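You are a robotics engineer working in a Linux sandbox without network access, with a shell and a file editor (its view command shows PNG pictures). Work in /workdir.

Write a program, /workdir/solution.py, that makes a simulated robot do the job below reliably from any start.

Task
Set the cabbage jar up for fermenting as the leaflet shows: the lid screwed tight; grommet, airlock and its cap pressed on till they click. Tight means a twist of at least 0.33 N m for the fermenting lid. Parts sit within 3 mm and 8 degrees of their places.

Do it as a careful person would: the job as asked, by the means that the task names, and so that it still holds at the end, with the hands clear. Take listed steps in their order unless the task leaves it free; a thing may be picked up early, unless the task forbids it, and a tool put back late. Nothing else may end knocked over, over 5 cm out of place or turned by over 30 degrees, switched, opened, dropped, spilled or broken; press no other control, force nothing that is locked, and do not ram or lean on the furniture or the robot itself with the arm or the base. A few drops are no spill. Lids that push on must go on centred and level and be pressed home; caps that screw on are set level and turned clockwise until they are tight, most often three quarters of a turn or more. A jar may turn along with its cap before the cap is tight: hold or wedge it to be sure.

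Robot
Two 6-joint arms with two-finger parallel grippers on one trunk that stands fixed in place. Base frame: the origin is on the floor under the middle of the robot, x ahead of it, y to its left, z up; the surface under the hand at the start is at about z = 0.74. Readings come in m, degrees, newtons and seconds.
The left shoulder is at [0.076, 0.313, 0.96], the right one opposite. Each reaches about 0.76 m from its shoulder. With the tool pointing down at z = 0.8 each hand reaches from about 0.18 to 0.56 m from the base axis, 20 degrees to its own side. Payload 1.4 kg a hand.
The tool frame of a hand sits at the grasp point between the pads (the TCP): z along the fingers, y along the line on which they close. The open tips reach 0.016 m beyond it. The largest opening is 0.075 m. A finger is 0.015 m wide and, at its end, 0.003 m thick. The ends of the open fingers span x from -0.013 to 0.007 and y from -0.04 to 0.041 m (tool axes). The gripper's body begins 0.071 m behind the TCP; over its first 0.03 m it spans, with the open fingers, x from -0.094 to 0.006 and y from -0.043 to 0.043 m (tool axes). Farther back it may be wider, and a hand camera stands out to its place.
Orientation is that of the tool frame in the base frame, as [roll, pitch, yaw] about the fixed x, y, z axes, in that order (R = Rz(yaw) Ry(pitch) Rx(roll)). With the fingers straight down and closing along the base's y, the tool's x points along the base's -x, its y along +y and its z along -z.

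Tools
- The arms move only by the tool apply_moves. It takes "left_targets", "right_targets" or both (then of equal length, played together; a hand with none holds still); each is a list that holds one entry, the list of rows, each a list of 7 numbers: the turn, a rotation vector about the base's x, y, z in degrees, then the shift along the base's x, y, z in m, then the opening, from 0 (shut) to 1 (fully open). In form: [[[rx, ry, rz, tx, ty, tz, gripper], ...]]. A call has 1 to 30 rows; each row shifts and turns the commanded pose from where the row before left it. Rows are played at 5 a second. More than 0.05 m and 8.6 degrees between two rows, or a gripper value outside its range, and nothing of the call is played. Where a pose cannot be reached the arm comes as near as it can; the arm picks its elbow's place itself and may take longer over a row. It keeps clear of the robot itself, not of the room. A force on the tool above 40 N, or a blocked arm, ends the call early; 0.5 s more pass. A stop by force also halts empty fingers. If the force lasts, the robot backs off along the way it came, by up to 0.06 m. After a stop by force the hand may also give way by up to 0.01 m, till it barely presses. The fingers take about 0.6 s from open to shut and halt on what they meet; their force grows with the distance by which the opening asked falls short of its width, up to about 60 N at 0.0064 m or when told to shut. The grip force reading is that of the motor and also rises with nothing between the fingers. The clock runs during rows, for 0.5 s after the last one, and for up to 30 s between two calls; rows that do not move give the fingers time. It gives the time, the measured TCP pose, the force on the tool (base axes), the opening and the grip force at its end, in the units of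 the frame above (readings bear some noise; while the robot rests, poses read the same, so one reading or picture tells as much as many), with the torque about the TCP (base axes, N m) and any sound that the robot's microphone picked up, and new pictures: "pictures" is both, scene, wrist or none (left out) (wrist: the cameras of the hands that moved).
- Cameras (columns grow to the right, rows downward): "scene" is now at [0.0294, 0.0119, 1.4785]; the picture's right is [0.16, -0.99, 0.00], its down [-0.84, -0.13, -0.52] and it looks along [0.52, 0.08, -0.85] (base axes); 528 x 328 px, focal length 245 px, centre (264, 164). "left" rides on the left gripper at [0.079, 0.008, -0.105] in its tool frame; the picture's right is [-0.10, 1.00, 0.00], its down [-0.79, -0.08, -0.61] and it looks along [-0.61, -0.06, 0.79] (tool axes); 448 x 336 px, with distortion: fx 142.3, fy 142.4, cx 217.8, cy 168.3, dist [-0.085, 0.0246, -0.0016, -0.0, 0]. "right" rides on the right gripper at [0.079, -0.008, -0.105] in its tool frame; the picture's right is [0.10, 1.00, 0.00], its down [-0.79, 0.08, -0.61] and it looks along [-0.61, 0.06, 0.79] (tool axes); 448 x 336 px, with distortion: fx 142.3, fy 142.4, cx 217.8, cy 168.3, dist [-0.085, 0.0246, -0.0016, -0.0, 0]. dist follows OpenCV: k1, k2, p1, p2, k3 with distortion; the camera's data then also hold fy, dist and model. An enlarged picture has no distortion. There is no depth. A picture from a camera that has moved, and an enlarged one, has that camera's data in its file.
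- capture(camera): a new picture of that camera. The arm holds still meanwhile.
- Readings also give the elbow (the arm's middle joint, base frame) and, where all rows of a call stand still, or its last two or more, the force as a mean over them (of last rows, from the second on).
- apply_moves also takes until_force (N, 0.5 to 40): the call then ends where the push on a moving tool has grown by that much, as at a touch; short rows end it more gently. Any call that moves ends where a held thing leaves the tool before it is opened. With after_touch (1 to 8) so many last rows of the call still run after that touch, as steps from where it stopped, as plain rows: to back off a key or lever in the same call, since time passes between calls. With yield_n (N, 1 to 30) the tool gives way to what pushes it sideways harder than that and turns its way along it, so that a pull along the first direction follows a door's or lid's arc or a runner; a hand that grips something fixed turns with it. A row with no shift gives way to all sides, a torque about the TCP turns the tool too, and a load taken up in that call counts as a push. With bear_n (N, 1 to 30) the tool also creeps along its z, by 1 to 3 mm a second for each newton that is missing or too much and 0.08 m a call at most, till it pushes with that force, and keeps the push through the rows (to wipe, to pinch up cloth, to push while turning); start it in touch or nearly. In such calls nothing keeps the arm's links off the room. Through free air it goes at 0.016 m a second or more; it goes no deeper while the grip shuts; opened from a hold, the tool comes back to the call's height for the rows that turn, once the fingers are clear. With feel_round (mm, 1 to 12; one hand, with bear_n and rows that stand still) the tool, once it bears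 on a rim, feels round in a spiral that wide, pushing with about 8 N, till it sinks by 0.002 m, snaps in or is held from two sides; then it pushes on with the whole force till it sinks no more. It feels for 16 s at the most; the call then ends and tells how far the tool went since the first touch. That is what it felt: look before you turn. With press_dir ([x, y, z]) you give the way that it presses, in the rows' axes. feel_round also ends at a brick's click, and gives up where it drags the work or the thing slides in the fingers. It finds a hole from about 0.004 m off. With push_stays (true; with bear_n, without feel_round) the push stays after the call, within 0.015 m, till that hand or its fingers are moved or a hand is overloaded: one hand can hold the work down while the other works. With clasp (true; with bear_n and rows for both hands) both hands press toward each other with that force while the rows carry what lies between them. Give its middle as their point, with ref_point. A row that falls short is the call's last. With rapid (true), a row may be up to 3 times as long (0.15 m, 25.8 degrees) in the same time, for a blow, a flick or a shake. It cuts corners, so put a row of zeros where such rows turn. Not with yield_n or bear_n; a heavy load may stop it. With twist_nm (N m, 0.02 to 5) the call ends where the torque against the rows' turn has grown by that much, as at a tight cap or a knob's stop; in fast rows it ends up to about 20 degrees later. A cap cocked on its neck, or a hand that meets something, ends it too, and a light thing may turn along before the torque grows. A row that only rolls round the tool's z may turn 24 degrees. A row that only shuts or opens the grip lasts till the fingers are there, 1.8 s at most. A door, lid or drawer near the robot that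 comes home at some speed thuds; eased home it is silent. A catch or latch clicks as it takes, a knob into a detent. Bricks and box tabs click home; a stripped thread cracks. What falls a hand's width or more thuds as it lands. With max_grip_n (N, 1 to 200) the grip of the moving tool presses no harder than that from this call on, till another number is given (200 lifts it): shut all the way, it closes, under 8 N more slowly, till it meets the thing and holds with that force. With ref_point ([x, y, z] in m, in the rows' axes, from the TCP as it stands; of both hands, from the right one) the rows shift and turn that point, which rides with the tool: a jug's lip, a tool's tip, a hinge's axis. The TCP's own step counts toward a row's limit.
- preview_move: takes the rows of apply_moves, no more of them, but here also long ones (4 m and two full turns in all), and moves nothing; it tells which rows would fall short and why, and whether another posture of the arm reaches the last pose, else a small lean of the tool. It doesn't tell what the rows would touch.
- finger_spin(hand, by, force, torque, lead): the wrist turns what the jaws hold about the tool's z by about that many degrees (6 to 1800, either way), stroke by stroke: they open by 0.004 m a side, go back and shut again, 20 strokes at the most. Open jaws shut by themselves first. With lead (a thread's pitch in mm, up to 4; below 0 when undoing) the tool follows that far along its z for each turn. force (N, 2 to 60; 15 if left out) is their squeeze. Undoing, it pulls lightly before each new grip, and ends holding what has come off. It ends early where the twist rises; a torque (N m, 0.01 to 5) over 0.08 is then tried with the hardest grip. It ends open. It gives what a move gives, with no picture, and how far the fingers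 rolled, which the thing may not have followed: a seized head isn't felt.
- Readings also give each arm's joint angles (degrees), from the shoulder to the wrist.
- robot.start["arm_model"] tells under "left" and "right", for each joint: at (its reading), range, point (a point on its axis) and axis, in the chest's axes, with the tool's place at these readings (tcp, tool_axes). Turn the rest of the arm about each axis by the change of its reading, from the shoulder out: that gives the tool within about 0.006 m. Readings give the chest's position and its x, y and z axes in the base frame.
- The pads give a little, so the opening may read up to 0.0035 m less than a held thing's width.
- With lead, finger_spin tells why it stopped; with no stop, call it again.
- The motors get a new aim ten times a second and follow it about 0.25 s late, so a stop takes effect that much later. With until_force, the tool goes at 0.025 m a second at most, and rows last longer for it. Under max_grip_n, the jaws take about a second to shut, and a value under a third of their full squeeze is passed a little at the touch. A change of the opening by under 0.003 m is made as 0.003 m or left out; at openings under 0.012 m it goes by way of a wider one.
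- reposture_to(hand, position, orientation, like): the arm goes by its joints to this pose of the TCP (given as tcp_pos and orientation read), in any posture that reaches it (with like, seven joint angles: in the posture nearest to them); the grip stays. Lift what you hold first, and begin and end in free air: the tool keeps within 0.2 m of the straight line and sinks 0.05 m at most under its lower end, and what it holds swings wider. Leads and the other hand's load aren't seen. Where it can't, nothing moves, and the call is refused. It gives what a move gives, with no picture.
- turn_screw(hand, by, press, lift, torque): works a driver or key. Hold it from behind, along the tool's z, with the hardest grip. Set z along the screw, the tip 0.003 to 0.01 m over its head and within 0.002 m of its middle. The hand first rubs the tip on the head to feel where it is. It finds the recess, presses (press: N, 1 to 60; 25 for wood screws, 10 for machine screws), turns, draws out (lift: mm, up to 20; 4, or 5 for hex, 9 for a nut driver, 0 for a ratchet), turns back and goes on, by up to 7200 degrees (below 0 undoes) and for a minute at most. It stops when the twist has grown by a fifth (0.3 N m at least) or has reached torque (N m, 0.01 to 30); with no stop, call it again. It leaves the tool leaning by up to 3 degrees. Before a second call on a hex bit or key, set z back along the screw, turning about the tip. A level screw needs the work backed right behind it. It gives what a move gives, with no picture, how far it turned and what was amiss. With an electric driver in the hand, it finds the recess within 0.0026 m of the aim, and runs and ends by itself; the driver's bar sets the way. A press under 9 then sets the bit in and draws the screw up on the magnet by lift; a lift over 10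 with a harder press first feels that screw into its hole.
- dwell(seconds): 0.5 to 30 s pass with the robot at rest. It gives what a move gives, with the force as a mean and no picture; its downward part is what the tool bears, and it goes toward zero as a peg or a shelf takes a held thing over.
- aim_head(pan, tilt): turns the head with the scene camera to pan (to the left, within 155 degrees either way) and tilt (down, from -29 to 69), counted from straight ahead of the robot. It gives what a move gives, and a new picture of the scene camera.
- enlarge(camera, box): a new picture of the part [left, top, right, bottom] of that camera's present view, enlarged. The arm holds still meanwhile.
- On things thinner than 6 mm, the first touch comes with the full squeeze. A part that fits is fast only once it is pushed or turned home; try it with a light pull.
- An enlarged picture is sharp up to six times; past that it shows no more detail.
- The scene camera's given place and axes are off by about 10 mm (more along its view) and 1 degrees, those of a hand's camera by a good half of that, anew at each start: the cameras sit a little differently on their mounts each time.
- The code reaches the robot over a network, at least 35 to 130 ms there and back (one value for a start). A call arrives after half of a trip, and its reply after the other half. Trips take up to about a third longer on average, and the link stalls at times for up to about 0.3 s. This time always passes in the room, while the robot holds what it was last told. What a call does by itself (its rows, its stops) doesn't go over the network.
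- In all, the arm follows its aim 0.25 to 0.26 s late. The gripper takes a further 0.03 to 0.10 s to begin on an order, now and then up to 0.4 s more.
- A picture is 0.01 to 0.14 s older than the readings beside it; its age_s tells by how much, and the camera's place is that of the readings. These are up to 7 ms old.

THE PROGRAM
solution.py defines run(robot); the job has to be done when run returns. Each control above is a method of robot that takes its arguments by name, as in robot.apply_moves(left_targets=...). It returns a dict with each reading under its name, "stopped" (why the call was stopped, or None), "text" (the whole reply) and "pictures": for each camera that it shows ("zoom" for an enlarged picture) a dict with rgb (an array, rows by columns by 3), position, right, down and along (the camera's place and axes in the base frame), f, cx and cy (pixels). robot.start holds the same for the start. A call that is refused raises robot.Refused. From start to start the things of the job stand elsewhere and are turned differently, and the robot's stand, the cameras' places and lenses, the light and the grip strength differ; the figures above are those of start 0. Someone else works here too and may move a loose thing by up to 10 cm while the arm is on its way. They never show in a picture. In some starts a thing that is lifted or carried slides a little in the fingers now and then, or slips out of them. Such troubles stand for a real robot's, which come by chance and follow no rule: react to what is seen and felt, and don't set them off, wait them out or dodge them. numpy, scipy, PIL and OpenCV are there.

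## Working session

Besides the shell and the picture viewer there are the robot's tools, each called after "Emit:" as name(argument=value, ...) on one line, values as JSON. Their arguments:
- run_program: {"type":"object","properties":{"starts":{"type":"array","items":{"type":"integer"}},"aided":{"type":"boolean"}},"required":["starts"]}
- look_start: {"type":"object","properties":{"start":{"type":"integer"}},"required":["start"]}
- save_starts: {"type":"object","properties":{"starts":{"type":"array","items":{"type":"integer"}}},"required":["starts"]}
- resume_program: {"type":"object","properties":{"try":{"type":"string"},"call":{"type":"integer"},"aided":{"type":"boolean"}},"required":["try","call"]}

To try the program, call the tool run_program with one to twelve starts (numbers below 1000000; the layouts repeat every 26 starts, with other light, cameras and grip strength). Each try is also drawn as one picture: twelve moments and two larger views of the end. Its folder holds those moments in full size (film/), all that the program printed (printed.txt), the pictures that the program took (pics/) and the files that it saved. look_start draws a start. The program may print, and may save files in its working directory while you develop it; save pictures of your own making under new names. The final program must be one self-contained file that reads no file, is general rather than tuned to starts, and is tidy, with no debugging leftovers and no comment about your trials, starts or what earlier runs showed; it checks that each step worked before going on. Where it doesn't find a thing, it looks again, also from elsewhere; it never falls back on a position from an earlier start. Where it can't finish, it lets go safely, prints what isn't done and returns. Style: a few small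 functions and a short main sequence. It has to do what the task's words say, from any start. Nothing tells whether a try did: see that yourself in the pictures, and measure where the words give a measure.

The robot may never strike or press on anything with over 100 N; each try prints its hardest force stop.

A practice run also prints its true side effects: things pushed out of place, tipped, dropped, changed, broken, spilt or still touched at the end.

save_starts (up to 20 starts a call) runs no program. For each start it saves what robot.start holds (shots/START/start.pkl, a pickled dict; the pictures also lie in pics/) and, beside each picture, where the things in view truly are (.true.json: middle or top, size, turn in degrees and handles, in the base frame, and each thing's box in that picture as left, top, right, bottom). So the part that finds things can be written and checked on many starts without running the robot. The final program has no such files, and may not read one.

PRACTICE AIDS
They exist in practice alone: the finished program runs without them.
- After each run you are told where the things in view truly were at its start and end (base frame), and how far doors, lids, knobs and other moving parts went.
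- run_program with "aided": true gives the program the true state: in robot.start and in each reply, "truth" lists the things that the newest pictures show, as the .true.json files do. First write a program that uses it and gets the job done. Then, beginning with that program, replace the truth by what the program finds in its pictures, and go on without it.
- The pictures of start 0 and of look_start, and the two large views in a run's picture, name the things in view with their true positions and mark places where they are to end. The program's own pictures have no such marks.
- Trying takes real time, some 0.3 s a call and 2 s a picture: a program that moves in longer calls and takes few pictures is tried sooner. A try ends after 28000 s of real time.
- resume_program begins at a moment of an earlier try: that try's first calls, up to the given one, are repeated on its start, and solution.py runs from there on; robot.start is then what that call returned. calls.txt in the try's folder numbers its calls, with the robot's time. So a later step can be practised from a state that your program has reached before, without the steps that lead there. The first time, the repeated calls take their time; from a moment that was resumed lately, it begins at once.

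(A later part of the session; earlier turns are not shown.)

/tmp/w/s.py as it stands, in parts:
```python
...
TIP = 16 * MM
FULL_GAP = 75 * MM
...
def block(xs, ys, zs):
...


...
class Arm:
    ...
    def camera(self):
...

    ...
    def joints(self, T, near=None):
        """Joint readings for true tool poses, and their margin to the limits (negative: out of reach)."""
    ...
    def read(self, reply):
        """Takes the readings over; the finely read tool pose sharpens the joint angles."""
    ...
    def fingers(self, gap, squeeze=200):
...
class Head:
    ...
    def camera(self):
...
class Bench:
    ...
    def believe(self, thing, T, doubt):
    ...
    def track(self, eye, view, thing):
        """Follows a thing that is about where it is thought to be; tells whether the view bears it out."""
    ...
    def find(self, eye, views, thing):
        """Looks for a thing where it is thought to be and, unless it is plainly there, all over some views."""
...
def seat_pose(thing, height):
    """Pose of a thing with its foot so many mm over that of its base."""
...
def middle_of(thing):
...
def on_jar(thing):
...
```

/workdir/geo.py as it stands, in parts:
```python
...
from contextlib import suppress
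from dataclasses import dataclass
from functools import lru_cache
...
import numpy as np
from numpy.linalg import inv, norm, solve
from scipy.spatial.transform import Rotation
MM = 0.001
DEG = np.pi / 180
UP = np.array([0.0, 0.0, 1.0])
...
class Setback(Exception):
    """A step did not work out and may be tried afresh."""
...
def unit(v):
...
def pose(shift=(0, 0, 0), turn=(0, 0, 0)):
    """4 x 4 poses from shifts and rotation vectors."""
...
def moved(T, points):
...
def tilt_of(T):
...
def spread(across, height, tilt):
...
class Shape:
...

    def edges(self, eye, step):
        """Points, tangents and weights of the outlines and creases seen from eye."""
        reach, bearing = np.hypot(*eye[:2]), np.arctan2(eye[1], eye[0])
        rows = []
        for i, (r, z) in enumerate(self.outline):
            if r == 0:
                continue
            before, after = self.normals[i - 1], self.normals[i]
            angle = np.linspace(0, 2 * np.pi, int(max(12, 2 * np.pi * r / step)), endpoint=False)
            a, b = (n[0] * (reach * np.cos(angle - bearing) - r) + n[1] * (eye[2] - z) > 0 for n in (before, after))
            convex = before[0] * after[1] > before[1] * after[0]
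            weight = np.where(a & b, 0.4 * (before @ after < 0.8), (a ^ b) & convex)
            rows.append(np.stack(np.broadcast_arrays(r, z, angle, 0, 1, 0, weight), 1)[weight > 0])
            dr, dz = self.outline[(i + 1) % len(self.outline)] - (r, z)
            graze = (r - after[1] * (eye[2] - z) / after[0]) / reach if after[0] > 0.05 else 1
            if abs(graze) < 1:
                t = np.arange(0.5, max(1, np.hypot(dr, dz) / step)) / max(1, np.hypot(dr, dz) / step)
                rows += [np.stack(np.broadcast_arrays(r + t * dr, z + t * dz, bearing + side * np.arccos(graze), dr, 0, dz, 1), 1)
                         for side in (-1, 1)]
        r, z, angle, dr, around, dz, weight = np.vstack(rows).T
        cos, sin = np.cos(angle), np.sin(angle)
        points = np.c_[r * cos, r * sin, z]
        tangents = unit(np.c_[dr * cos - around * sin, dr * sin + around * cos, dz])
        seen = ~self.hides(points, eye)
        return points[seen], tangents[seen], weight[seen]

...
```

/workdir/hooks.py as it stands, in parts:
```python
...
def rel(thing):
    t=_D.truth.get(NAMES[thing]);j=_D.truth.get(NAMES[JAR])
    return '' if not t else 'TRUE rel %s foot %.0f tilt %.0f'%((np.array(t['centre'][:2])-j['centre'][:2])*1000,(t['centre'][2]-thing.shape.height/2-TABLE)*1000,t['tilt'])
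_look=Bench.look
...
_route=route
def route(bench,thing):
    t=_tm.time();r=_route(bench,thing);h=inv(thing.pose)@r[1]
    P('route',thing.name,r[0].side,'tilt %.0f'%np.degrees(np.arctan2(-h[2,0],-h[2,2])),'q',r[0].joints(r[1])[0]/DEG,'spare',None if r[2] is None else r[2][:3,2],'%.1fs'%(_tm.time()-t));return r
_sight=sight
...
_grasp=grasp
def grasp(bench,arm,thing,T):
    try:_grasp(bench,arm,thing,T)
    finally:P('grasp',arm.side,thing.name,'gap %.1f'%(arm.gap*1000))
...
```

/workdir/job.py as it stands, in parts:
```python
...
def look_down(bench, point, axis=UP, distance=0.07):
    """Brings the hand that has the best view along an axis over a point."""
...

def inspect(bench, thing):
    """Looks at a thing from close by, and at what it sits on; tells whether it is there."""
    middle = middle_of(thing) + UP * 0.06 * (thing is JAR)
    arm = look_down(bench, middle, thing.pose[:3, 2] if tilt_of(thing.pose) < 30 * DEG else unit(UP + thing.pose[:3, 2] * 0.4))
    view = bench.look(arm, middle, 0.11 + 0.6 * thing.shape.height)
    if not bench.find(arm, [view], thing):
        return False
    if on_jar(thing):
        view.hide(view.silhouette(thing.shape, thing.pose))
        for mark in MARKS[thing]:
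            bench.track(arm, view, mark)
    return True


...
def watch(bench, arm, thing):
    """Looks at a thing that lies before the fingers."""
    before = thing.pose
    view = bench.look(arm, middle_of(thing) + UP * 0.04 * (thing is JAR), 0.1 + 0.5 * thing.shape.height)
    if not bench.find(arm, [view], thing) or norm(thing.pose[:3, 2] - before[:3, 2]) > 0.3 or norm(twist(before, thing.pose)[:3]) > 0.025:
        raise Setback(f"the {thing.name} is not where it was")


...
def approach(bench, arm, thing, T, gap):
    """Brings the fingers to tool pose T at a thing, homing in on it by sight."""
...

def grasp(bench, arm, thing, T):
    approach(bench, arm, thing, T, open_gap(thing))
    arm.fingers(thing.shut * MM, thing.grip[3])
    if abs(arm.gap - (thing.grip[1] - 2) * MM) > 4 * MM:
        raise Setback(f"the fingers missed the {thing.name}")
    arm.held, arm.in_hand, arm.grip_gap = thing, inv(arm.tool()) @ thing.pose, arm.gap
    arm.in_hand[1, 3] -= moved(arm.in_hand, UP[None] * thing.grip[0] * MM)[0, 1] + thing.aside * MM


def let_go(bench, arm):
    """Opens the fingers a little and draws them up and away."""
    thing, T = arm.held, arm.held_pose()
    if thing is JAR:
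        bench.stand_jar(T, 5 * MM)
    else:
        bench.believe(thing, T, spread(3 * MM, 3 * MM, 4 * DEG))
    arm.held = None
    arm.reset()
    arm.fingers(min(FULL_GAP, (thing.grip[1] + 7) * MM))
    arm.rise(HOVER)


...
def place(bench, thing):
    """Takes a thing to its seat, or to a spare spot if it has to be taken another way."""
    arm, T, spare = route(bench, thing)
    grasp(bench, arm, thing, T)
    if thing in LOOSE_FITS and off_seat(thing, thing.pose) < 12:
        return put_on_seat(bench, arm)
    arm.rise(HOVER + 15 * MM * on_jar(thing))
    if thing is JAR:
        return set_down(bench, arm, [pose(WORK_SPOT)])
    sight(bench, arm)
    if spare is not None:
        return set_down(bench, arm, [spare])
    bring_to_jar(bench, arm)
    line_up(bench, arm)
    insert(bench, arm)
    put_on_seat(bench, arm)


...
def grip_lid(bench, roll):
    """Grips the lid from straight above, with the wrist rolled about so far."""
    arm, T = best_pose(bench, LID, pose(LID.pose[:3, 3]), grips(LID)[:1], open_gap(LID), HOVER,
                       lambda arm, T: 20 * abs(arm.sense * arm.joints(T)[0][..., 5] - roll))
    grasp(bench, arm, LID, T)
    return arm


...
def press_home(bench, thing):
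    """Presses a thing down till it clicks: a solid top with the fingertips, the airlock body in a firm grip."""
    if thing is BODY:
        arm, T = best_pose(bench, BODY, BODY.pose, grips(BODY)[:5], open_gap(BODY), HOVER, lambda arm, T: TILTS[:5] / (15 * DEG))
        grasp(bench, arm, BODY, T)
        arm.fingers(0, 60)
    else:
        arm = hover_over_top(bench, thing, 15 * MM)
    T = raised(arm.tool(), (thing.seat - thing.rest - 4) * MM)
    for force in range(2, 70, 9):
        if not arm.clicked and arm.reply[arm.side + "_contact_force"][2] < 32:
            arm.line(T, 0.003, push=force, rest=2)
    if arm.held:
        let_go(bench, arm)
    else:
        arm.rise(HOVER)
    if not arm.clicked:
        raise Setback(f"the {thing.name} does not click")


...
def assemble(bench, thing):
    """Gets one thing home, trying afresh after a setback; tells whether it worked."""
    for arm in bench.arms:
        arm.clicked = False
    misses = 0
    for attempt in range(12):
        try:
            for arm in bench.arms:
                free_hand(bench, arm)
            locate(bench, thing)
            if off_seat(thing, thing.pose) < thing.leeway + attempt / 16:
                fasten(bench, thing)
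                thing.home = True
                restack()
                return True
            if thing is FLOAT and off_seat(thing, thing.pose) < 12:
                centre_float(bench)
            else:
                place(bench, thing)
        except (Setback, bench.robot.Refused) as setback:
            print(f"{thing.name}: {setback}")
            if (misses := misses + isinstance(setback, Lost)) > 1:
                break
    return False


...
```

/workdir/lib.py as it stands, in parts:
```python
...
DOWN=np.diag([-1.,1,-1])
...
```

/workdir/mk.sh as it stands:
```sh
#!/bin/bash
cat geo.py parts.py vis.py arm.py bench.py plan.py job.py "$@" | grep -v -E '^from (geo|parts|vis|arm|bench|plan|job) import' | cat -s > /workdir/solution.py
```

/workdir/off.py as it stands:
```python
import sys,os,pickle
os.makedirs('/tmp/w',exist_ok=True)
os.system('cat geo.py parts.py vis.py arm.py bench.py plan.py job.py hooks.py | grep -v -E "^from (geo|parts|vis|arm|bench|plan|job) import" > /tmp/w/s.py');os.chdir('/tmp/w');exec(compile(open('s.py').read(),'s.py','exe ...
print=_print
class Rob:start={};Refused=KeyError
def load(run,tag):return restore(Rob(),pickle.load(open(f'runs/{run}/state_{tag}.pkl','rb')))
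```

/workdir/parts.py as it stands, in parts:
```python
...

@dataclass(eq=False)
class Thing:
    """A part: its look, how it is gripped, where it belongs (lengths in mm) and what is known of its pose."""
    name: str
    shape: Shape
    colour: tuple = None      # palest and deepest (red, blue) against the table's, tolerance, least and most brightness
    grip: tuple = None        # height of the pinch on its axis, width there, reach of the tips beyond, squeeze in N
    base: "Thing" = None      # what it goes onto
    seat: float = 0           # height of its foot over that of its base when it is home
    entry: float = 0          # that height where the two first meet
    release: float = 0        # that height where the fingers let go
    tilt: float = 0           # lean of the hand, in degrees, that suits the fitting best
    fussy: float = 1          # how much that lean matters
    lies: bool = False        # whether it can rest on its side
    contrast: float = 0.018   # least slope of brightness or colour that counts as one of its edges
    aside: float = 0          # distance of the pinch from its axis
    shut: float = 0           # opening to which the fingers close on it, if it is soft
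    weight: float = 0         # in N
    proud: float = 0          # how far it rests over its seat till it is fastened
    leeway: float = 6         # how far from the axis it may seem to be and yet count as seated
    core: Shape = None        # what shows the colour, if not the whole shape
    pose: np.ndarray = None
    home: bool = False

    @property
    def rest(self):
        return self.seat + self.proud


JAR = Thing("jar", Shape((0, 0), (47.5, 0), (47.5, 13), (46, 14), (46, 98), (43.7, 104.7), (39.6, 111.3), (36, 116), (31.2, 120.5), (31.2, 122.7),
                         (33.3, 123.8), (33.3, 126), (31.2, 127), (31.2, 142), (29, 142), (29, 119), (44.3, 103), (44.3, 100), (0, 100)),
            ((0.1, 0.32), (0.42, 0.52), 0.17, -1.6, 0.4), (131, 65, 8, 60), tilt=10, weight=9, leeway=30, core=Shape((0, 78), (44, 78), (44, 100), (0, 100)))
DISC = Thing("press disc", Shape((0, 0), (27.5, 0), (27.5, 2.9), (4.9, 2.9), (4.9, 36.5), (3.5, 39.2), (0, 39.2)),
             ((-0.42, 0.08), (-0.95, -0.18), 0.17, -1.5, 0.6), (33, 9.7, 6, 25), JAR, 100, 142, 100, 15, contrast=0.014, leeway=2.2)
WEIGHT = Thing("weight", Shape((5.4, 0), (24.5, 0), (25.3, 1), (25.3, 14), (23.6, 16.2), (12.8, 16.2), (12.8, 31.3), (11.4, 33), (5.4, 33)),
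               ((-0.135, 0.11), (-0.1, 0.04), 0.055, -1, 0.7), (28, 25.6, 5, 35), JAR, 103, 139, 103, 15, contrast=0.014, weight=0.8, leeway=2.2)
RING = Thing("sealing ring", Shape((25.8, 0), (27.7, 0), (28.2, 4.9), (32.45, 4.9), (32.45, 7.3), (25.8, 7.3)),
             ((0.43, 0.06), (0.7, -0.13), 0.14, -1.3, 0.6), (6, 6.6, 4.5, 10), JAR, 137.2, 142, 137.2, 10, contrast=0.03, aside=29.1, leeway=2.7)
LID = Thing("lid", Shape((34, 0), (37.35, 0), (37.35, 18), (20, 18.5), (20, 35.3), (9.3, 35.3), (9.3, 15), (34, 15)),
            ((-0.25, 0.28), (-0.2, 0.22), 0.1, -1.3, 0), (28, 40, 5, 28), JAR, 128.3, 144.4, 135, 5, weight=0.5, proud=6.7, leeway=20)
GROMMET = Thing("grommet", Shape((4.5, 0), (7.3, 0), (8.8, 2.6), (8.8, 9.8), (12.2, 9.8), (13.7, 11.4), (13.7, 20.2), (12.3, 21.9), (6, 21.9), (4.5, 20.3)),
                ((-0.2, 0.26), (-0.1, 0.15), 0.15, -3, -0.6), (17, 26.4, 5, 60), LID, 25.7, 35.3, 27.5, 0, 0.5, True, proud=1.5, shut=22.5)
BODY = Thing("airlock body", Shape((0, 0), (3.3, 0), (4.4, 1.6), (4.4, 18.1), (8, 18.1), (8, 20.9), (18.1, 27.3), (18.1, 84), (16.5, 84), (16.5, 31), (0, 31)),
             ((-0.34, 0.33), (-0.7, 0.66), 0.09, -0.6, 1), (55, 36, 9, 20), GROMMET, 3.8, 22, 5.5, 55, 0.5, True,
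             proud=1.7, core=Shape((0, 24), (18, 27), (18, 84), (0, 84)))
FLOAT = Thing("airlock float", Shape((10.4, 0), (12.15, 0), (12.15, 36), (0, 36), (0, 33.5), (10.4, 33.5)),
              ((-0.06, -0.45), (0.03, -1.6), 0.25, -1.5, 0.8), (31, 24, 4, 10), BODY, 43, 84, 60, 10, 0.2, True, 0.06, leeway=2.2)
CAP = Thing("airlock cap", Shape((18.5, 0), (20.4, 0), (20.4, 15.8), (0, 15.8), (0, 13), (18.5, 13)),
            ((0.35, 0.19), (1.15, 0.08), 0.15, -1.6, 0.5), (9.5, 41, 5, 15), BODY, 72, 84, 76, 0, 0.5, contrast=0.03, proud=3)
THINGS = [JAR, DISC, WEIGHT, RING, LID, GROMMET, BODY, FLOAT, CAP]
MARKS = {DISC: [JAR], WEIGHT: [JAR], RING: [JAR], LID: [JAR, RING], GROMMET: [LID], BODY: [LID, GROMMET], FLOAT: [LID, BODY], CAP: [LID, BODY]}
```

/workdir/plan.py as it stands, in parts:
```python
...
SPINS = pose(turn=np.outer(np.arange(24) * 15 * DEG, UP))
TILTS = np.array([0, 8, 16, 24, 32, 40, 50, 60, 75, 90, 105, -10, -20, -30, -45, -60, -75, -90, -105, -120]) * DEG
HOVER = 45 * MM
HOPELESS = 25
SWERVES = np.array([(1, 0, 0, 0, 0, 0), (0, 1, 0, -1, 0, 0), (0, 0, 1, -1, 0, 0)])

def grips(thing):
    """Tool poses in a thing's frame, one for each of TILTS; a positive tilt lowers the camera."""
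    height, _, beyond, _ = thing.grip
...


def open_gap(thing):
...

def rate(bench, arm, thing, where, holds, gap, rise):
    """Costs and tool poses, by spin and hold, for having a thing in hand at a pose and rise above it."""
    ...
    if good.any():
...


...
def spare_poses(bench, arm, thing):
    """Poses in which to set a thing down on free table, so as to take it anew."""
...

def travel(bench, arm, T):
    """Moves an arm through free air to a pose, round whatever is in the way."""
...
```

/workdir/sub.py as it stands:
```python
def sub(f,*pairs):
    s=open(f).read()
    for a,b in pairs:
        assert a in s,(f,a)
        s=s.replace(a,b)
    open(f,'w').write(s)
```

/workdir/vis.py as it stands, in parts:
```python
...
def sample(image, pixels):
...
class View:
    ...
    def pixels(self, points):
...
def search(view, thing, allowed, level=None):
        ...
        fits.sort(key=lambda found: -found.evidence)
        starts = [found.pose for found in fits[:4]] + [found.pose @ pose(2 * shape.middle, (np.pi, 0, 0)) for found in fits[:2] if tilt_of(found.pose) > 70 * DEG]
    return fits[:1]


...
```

View /workdir/pics/a.png

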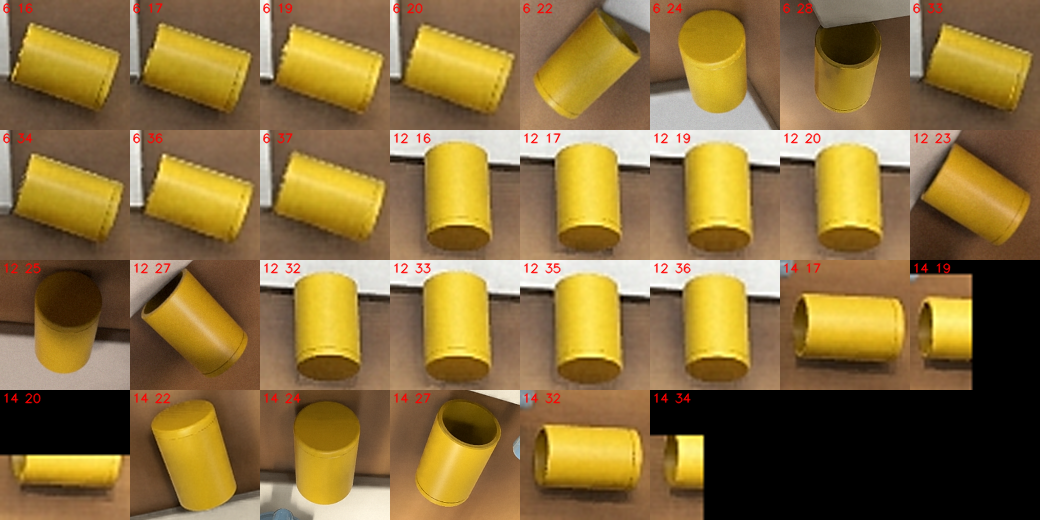

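```bash
cd /workdir && cat > e2.py <<'EOF'
from sub import sub
sub('geo.py',('from dataclasses import dataclass','from dataclasses import dataclass, replace'),
('''    def edges(self, eye, step):''','''    def flipped(self, T):
        return T @ pose(2 * self.middle, (np.pi, 0, 0))

    def edges(self, eye, step):'''))
sub('vis.py',('[found.pose @ pose(2 * shape.middle, (np.pi, 0, 0)) for found','[shape.flipped(found.pose) for found'))
sub('parts.py',
('''@dataclass(eq=False)
class Thing:''','''@dataclass
class Grip:
    """A way to pinch a thing; lengths in mm."""
    height: float             # of the pinch, on the thing's axis
    width: float              # of the thing there
    beyond: float             # how far the fingertips reach past the pinch
    squeeze: float            # in N
    slack: float = 14         # how much wider than the thing the fingers open
    aside: float = 0          # distance of the pinch from the axis
    shut: float = 0           # opening to which the fingers close, on a soft thing

    @property
    def gap(self):
        return min(75, self.width + self.slack) * MM


@dataclass(eq=False)
class Thing:'''),
('''    grip: tuple = None        # height of the pinch on its axis, width there, reach of the tips beyond, squeeze in N
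''','''    grip: Grip = None
'''),
('''    aside: float = 0          # distance of the pinch from its axis
    shut: float = 0           # opening to which the fingers close on it, if it is soft
''',''),
('(131, 65, 8, 60)','Grip(131, 65, 8, 60)'),('(33, 9.7, 6, 25)','Grip(33, 9.7, 6, 25)'),('(28, 25.6, 5, 35)','Grip(28, 25.6, 5, 35, 10)'),
('(6, 6.6, 4.5, 10)','Grip(6, 6.6, 4.5, 10, aside=29.1)'),(' aside=29.1, leeway',' leeway'),('(28, 40, 5, 28)','Grip(28, 40, 5, 28)'),
('(17, 26.4, 5, 60)','Grip(17, 26.4, 5, 60, shut=22.5)'),('proud=1.5, shut=22.5','proud=1.5'),('(55, 36, 9, 20)','Grip(55, 36, 9, 20)'),
('(31, 24, 4, 10), BODY, 43, 84, 60, 10, 0.2','Grip(31, 24, 4, 10), BODY, 43, 84, 60, 10, 2'),('(9.5, 41, 5, 15)','Grip(9.5, 41, 5, 15)'),
('THINGS = [','BY_STEM = Grip(10, 8.8, 6, 40)\nTHINGS = ['))
s=open('plan.py').read()
a,b=s.index('def grips(thing)'),s.index('def rate(')
s=s[:a]+'''def holds_for(grip):
    """Tool poses in a thing's frame, one for each of TILTS; a positive tilt lowers the camera."""
    return pose(np.array([0, grip.aside, grip.height]) * MM) @ pose(turn=np.outer(-TILTS, (0, 1, 0))) @ DOWN @ pose(UP * (grip.beyond * MM - TIP))


'''+s[b:]
a,b=s.index('def route('),s.index('def travel(')
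s=s[:a]+'''def fitting_costs(bench, arm, thing, grip):
    """For each of TILTS, the cost of bringing a thing home in a grip."""
    awkward = thing.fussy * (abs(TILTS) / DEG - thing.tilt) ** 2 / 20 ** 2 + 1.5 * (TILTS < -5 * DEG)
    rise = (thing.entry - thing.release + 25) * MM
    return awkward + rate(bench, arm, thing, seat_pose(thing, thing.release), holds_for(grip), (grip.width + 6) * MM, rise)[0].min(0)


def routes(bench, arm, thing, grip):
    """The best grasps of one arm and grip: for going straight home and, if that is awkward, by way of spare poses."""
    pick, grasps = rate(bench, arm, thing, thing.pose, holds_for(grip), grip.gap, HOVER)
    onward = [(fitting_costs(bench, arm, thing, grip), None)]
    if pick.min() < HOPELESS and (pick + onward[0][0]).min() > 5 and thing is not JAR:
        final = fitting_costs(bench, arm, thing, thing.grip)
        for spare in spare_poses(bench, arm, thing):
            down, up = (rate(bench, arm, thing, spare, holds_for(way), way.gap, HOVER)[0].min(0) for way in (grip, thing.grip))
            onward.append((down / 2 + (up + final).min() + 2, spare))
    for cost, spare in onward:
        at = np.unravel_index((pick + cost).argmin(), pick.shape)
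        yield (pick + cost)[at], arm, grip, grasps[at], spare


def route(bench, thing):
    """The arm, grip and tool pose to take a thing with, and a spare pose if it cannot go home like that."""
    options = []
    for grip in [thing.grip] + [BY_STEM] * (thing is BODY) + [replace(thing.grip, beyond=3, slack=8)] * (thing is not JAR):
        options += [option for arm in bench.arms for option in routes(bench, arm, thing, grip)]
        cost, *best = min(options, key=lambda option: option[0])
        if cost < HANDY:
            break
    if cost > HOPELESS:
        raise Setback(f"no way to take the {thing.name}")
    return best


'''+s[b:]
s=s.replace('HOPELESS = 25','HANDY, HOPELESS = 10, 25').replace('90, 105, -10,','90, 105, 120, 135, -10,')
open('plan.py','w').write(s)
sub('job.py',
('''def grasp(bench, arm, thing, T):
    approach(bench, arm, thing, T, open_gap(thing))
    arm.fingers(thing.shut * MM, thing.grip[3])
    if abs(arm.gap - (thing.grip[1] - 2) * MM) > 4 * MM:''','''def grasp(bench, arm, thing, grip, T):
    approach(bench, arm, thing, T, grip.gap)
    arm.fingers(grip.shut * MM, grip.squeeze)
    if abs(arm.gap - (grip.width - 2) * MM) > 4 * MM:'''),
('UP[None] * thing.grip[0] * MM)[0, 1] + thing.aside * MM','UP[None] * grip.height * MM)[0, 1] + grip.aside * MM'),
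('arm.fingers(min(FULL_GAP, (thing.grip[1] + 7) * MM))','arm.fingers(min(FULL_GAP, arm.gap + 9 * MM))'),
('''    arm, T, spare = route(bench, thing)
    grasp(bench, arm, thing, T)''','''    arm, grip, T, spare = route(bench, thing)
    grasp(bench, arm, thing, grip, T)'''),
('grips(LID)[:1], open_gap(LID)','holds_for(LID.grip)[:1], LID.grip.gap'),('grasp(bench, arm, LID, T)','grasp(bench, arm, LID, LID.grip, T)'),
('grips(BODY)[:5], open_gap(BODY)','holds_for(BODY.grip)[:5], BODY.grip.gap'),('grasp(bench, arm, BODY, T)','grasp(bench, arm, BODY, BODY.grip, T)'),
('''def inspect(bench, thing):''','''def float_is_reversed(view):
    """Whether the end of the float that a view shows belies its pose: the shut end is evenly lit, the hollow one is not."""
    shut, across = (inv(FLOAT.pose) @ view.camera)[2, 3] > 0, np.linspace(-5.5, 5.5, 8) * MM
    face = view.pixels(moved(FLOAT.pose, block(across, across, FLOAT.shape.height * shut)))
    return shut == (sample(view.colours[..., 2], face[None]).std() > 0.15)


def reverse_float(bench, arm, view):
    bench.believe(FLOAT, FLOAT.shape.flipped(FLOAT.pose), spread(5 * MM, 5 * MM, 6 * DEG))
    bench.track(arm, view, FLOAT)


def inspect(bench, thing):'''),
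('''    arm = look_down(bench, middle, thing.pose[:3, 2] if tilt_of(thing.pose) < 30 * DEG else unit(UP + thing.pose[:3, 2] * 0.4))
''','''    end_on = thing is FLOAT or tilt_of(thing.pose) < 30 * DEG
    arm = look_down(bench, middle, thing.pose[:3, 2] if end_on else unit(UP + thing.pose[:3, 2] * 0.4))
'''),
('''        return False
    if on_jar(thing):''','''        return False
    if thing is FLOAT and tilt_of(FLOAT.pose) > 60 * DEG and float_is_reversed(view):
        reverse_float(bench, arm, view)
    if on_jar(thing):'''),
('''    if not bench.find(arm, [view], thing) or norm(thing.pose''','''    seen = bench.find(arm, [view], thing)
    if thing is FLOAT and thing.pose[:3, 2] @ before[:3, 2] < 0:
        reverse_float(bench, arm, view)
    if not seen or norm(thing.pose'''))
sub('hooks.py',('h=inv(thing.pose)@r[1]','h=inv(thing.pose)@r[2]'),
("'q',r[0].joints(r[1])[0]/DEG,'spare',None if r[2] is None else r[2][:3,2]","'grip',r[1].height,r[1].beyond,'q',r[0].joints(r[2])[0]/DEG,'spare',None if r[3] is None else r[3][:3,2]"),
('def grasp(bench,arm,thing,T):\n    try:_grasp(bench,arm,thing,T)','def grasp(bench,arm,thing,grip,T):\n    try:_grasp(bench,arm,thing,grip,T)'))
EOF
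python e2.py; grep -n "grip\[\|open_gap\|grips(" *.py | grep -v "^t[0-9]\|^e[0-9]\|0.py\|lib.py"; cat > t21.py <<'EOF'
from off import *
for run,tag,th in (('032_start2','body',BODY),('032_start3','body',BODY),('032_start6','float',FLOAT),('032_start5','float',FLOAT),('032_start4','float',FLOAT)):
    b=load(run,tag)
    print(run,'mid',middle_of(th)*1000,'axis',th.pose[:3,2]*10)
    for grip in [th.grip]+[BY_STEM]*(th is BODY)+[replace(th.grip,beyond=3,slack=8)]:
        t=_tm.time();o=sorted([o for arm in b.arms for o in routes(b,arm,th,grip)],key=lambda o:o[0])
        for c,arm,g,T,sp in o[:1]:
            h=inv(th.pose)@T;print('  ',g.height,g.beyond,'cost %.1f'%c,arm.side,'tilt %.0f'%np.degrees(np.arctan2(-h[2,0],-h[2,2])),'z',T[:3,2]*10,None if sp is None else sp[:3,2],'%.0fs'%(_tm.time()-t))
EOF
sed -i 's/^from off import \*/from off import *\nimport time as _tm/' t21.py; python t21.py
```

```text
solution.py:824:def grips(thing):
solution.py:829:def open_gap(thing):
solution.py:830:    return min(FULL_GAP, (thing.grip[1] + (8 if on_jar(thing) and thing is WEIGHT else 14)) * MM)
solution.py:870:    holds, gap, best = grips(thing), open_gap(thing), (HOPELESS,)
solution.py:876:        final = rate(bench, arm, thing, seat_pose(thing, thing.release), holds, (thing.grip[1] + 6) * MM,
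solution.py:1056:    approach(bench, arm, thing, T, open_gap(thing))
solution.py:1057:    arm.fingers(0, thing.grip[3])
solution.py:1058:    if abs(arm.gap - (thing.grip[1] - 2) * MM) > 4 * MM:
solution.py:1061:    arm.in_hand[1, 3] -= moved(arm.in_hand, UP[None] * thing.grip[0] * MM)[0, 1] + thing.aside * MM
solution.py:1072:    arm.fingers(min(FULL_GAP, (thing.grip[1] + 7) * MM))
solution.py:1200:    arm, T = best_pose(bench, LID, pose(LID.pose[:3, 3]), grips(LID)[:1], open_gap(LID), HOVER,
solution.py:1249:        arm, T = best_pose(bench, BODY, BODY.pose, grips(BODY)[:5], open_gap(BODY), HOVER, lambda arm, T: TILTS[:5] / (15 * DEG))
032_start2 mid [ 632.7 -188.0  757.7] axis [ 9.4 -3.4 -0.1]
   55 9 cost 104.8 right tilt 90 z [ 3.3  9.1 -2.5] None 1s
   10 6 cost 5.4 right tilt 120 z [ 4.6 -1.6 -8.7] [0.7 0.7 0.0] 3s
   55 3 cost 25.2 right tilt 105 z [ 4.0  3.7 -8.4] [0.7 0.7 0.0] 2s
032_start3 mid [610.8 -67.8 759.9] axis [-0.8 -9.9  0.7]
   55 9 cost 28.4 right tilt 75 z [ 2.4  1.7 -9.5] None 1s
   10 6 cost 5.9 left tilt 120 z [ 3.7 -5.8 -7.2] [ 0.7 -0.7  0.0] 5s
   55 3 cost 5.9 right tilt 75 z [ 2.4  1.7 -9.5] None 4s
032_start6 mid [ 396.2 -165.5  752.6] axis [-3.3 -9.4  0.3]
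   31 4 cost 6.5 right tilt -45 z [ 2.6  6.4 -7.3] [0.0 0.0 1.0] 5s
   31 3 cost 6.8 right tilt -45 z [ 2.6  6.4 -7.3] [0.0 0.0 1.0] 5s
032_start5 mid [620.7 -79.8 759.3] axis [8.7 0.1 4.9]
   31 4 cost 15.7 right tilt 105 z [ 7.0 -0.1 -7.1] [-0.7  0.7  0.0] 3s
   31 3 cost 15.9 right tilt 90 z [ 4.7  2.5 -8.4] [-0.7  0.7  0.0] 2sTraceback (most recent call last):
  File "/workdir/t21.py", line 4, in <module>
    b=load(run,tag)
  File "/workdir/off.py", line 6, in load
    def load(run,tag):return restore(Rob(),pickle.load(open(f'runs/{run}/state_{tag}.pkl','rb')))
                                                       ~~~~^^^^^^^^^^^^^^^^^^^^^^^^^^^^^^^^^^^^
FileNotFoundError: [Errno 2] No such file or directory: 'runs/032_start4/state_float.pkl'
```

```bash
cd /workdir && python - <<'EOF'
from sub import sub
sub('job.py',('tilt_of(FLOAT.pose) > 60 * DEG','tilt_of(FLOAT.pose) > 45 * DEG'),
('except (Setback, bench.robot.Refused) as setback:','except (Setback, bench.robot.Refused, LinAlgError, cv2.error) as setback:'))
sub('geo.py',('from numpy.linalg import inv','from numpy.linalg import LinAlgError, inv'))
EOF
./mk.sh hooks.py && python -c "import solution"; rm -f log.txt lags.txt; cat lg.sh; df -h . | tail -1
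```

```text
#!/bin/bash
# lg.sh RUN FROM TO [exclude regex]
awk -F'[][ ]' -v a=$2 -v b=$3 '$2>=a && $2<=b' runs/$1/log.txt | grep -v -E "stops so far: [0-9]+, the hardest at [0-9]+ N$|SAVED${4:+|$4}" | sed -E 's/ [0-9]+s\]/]/; s/  +/ /g; s/airlock |press |sealing //g' | cut -c1-${W:-150}
/dev/vda        252G  1.7G   80G   3% /
```

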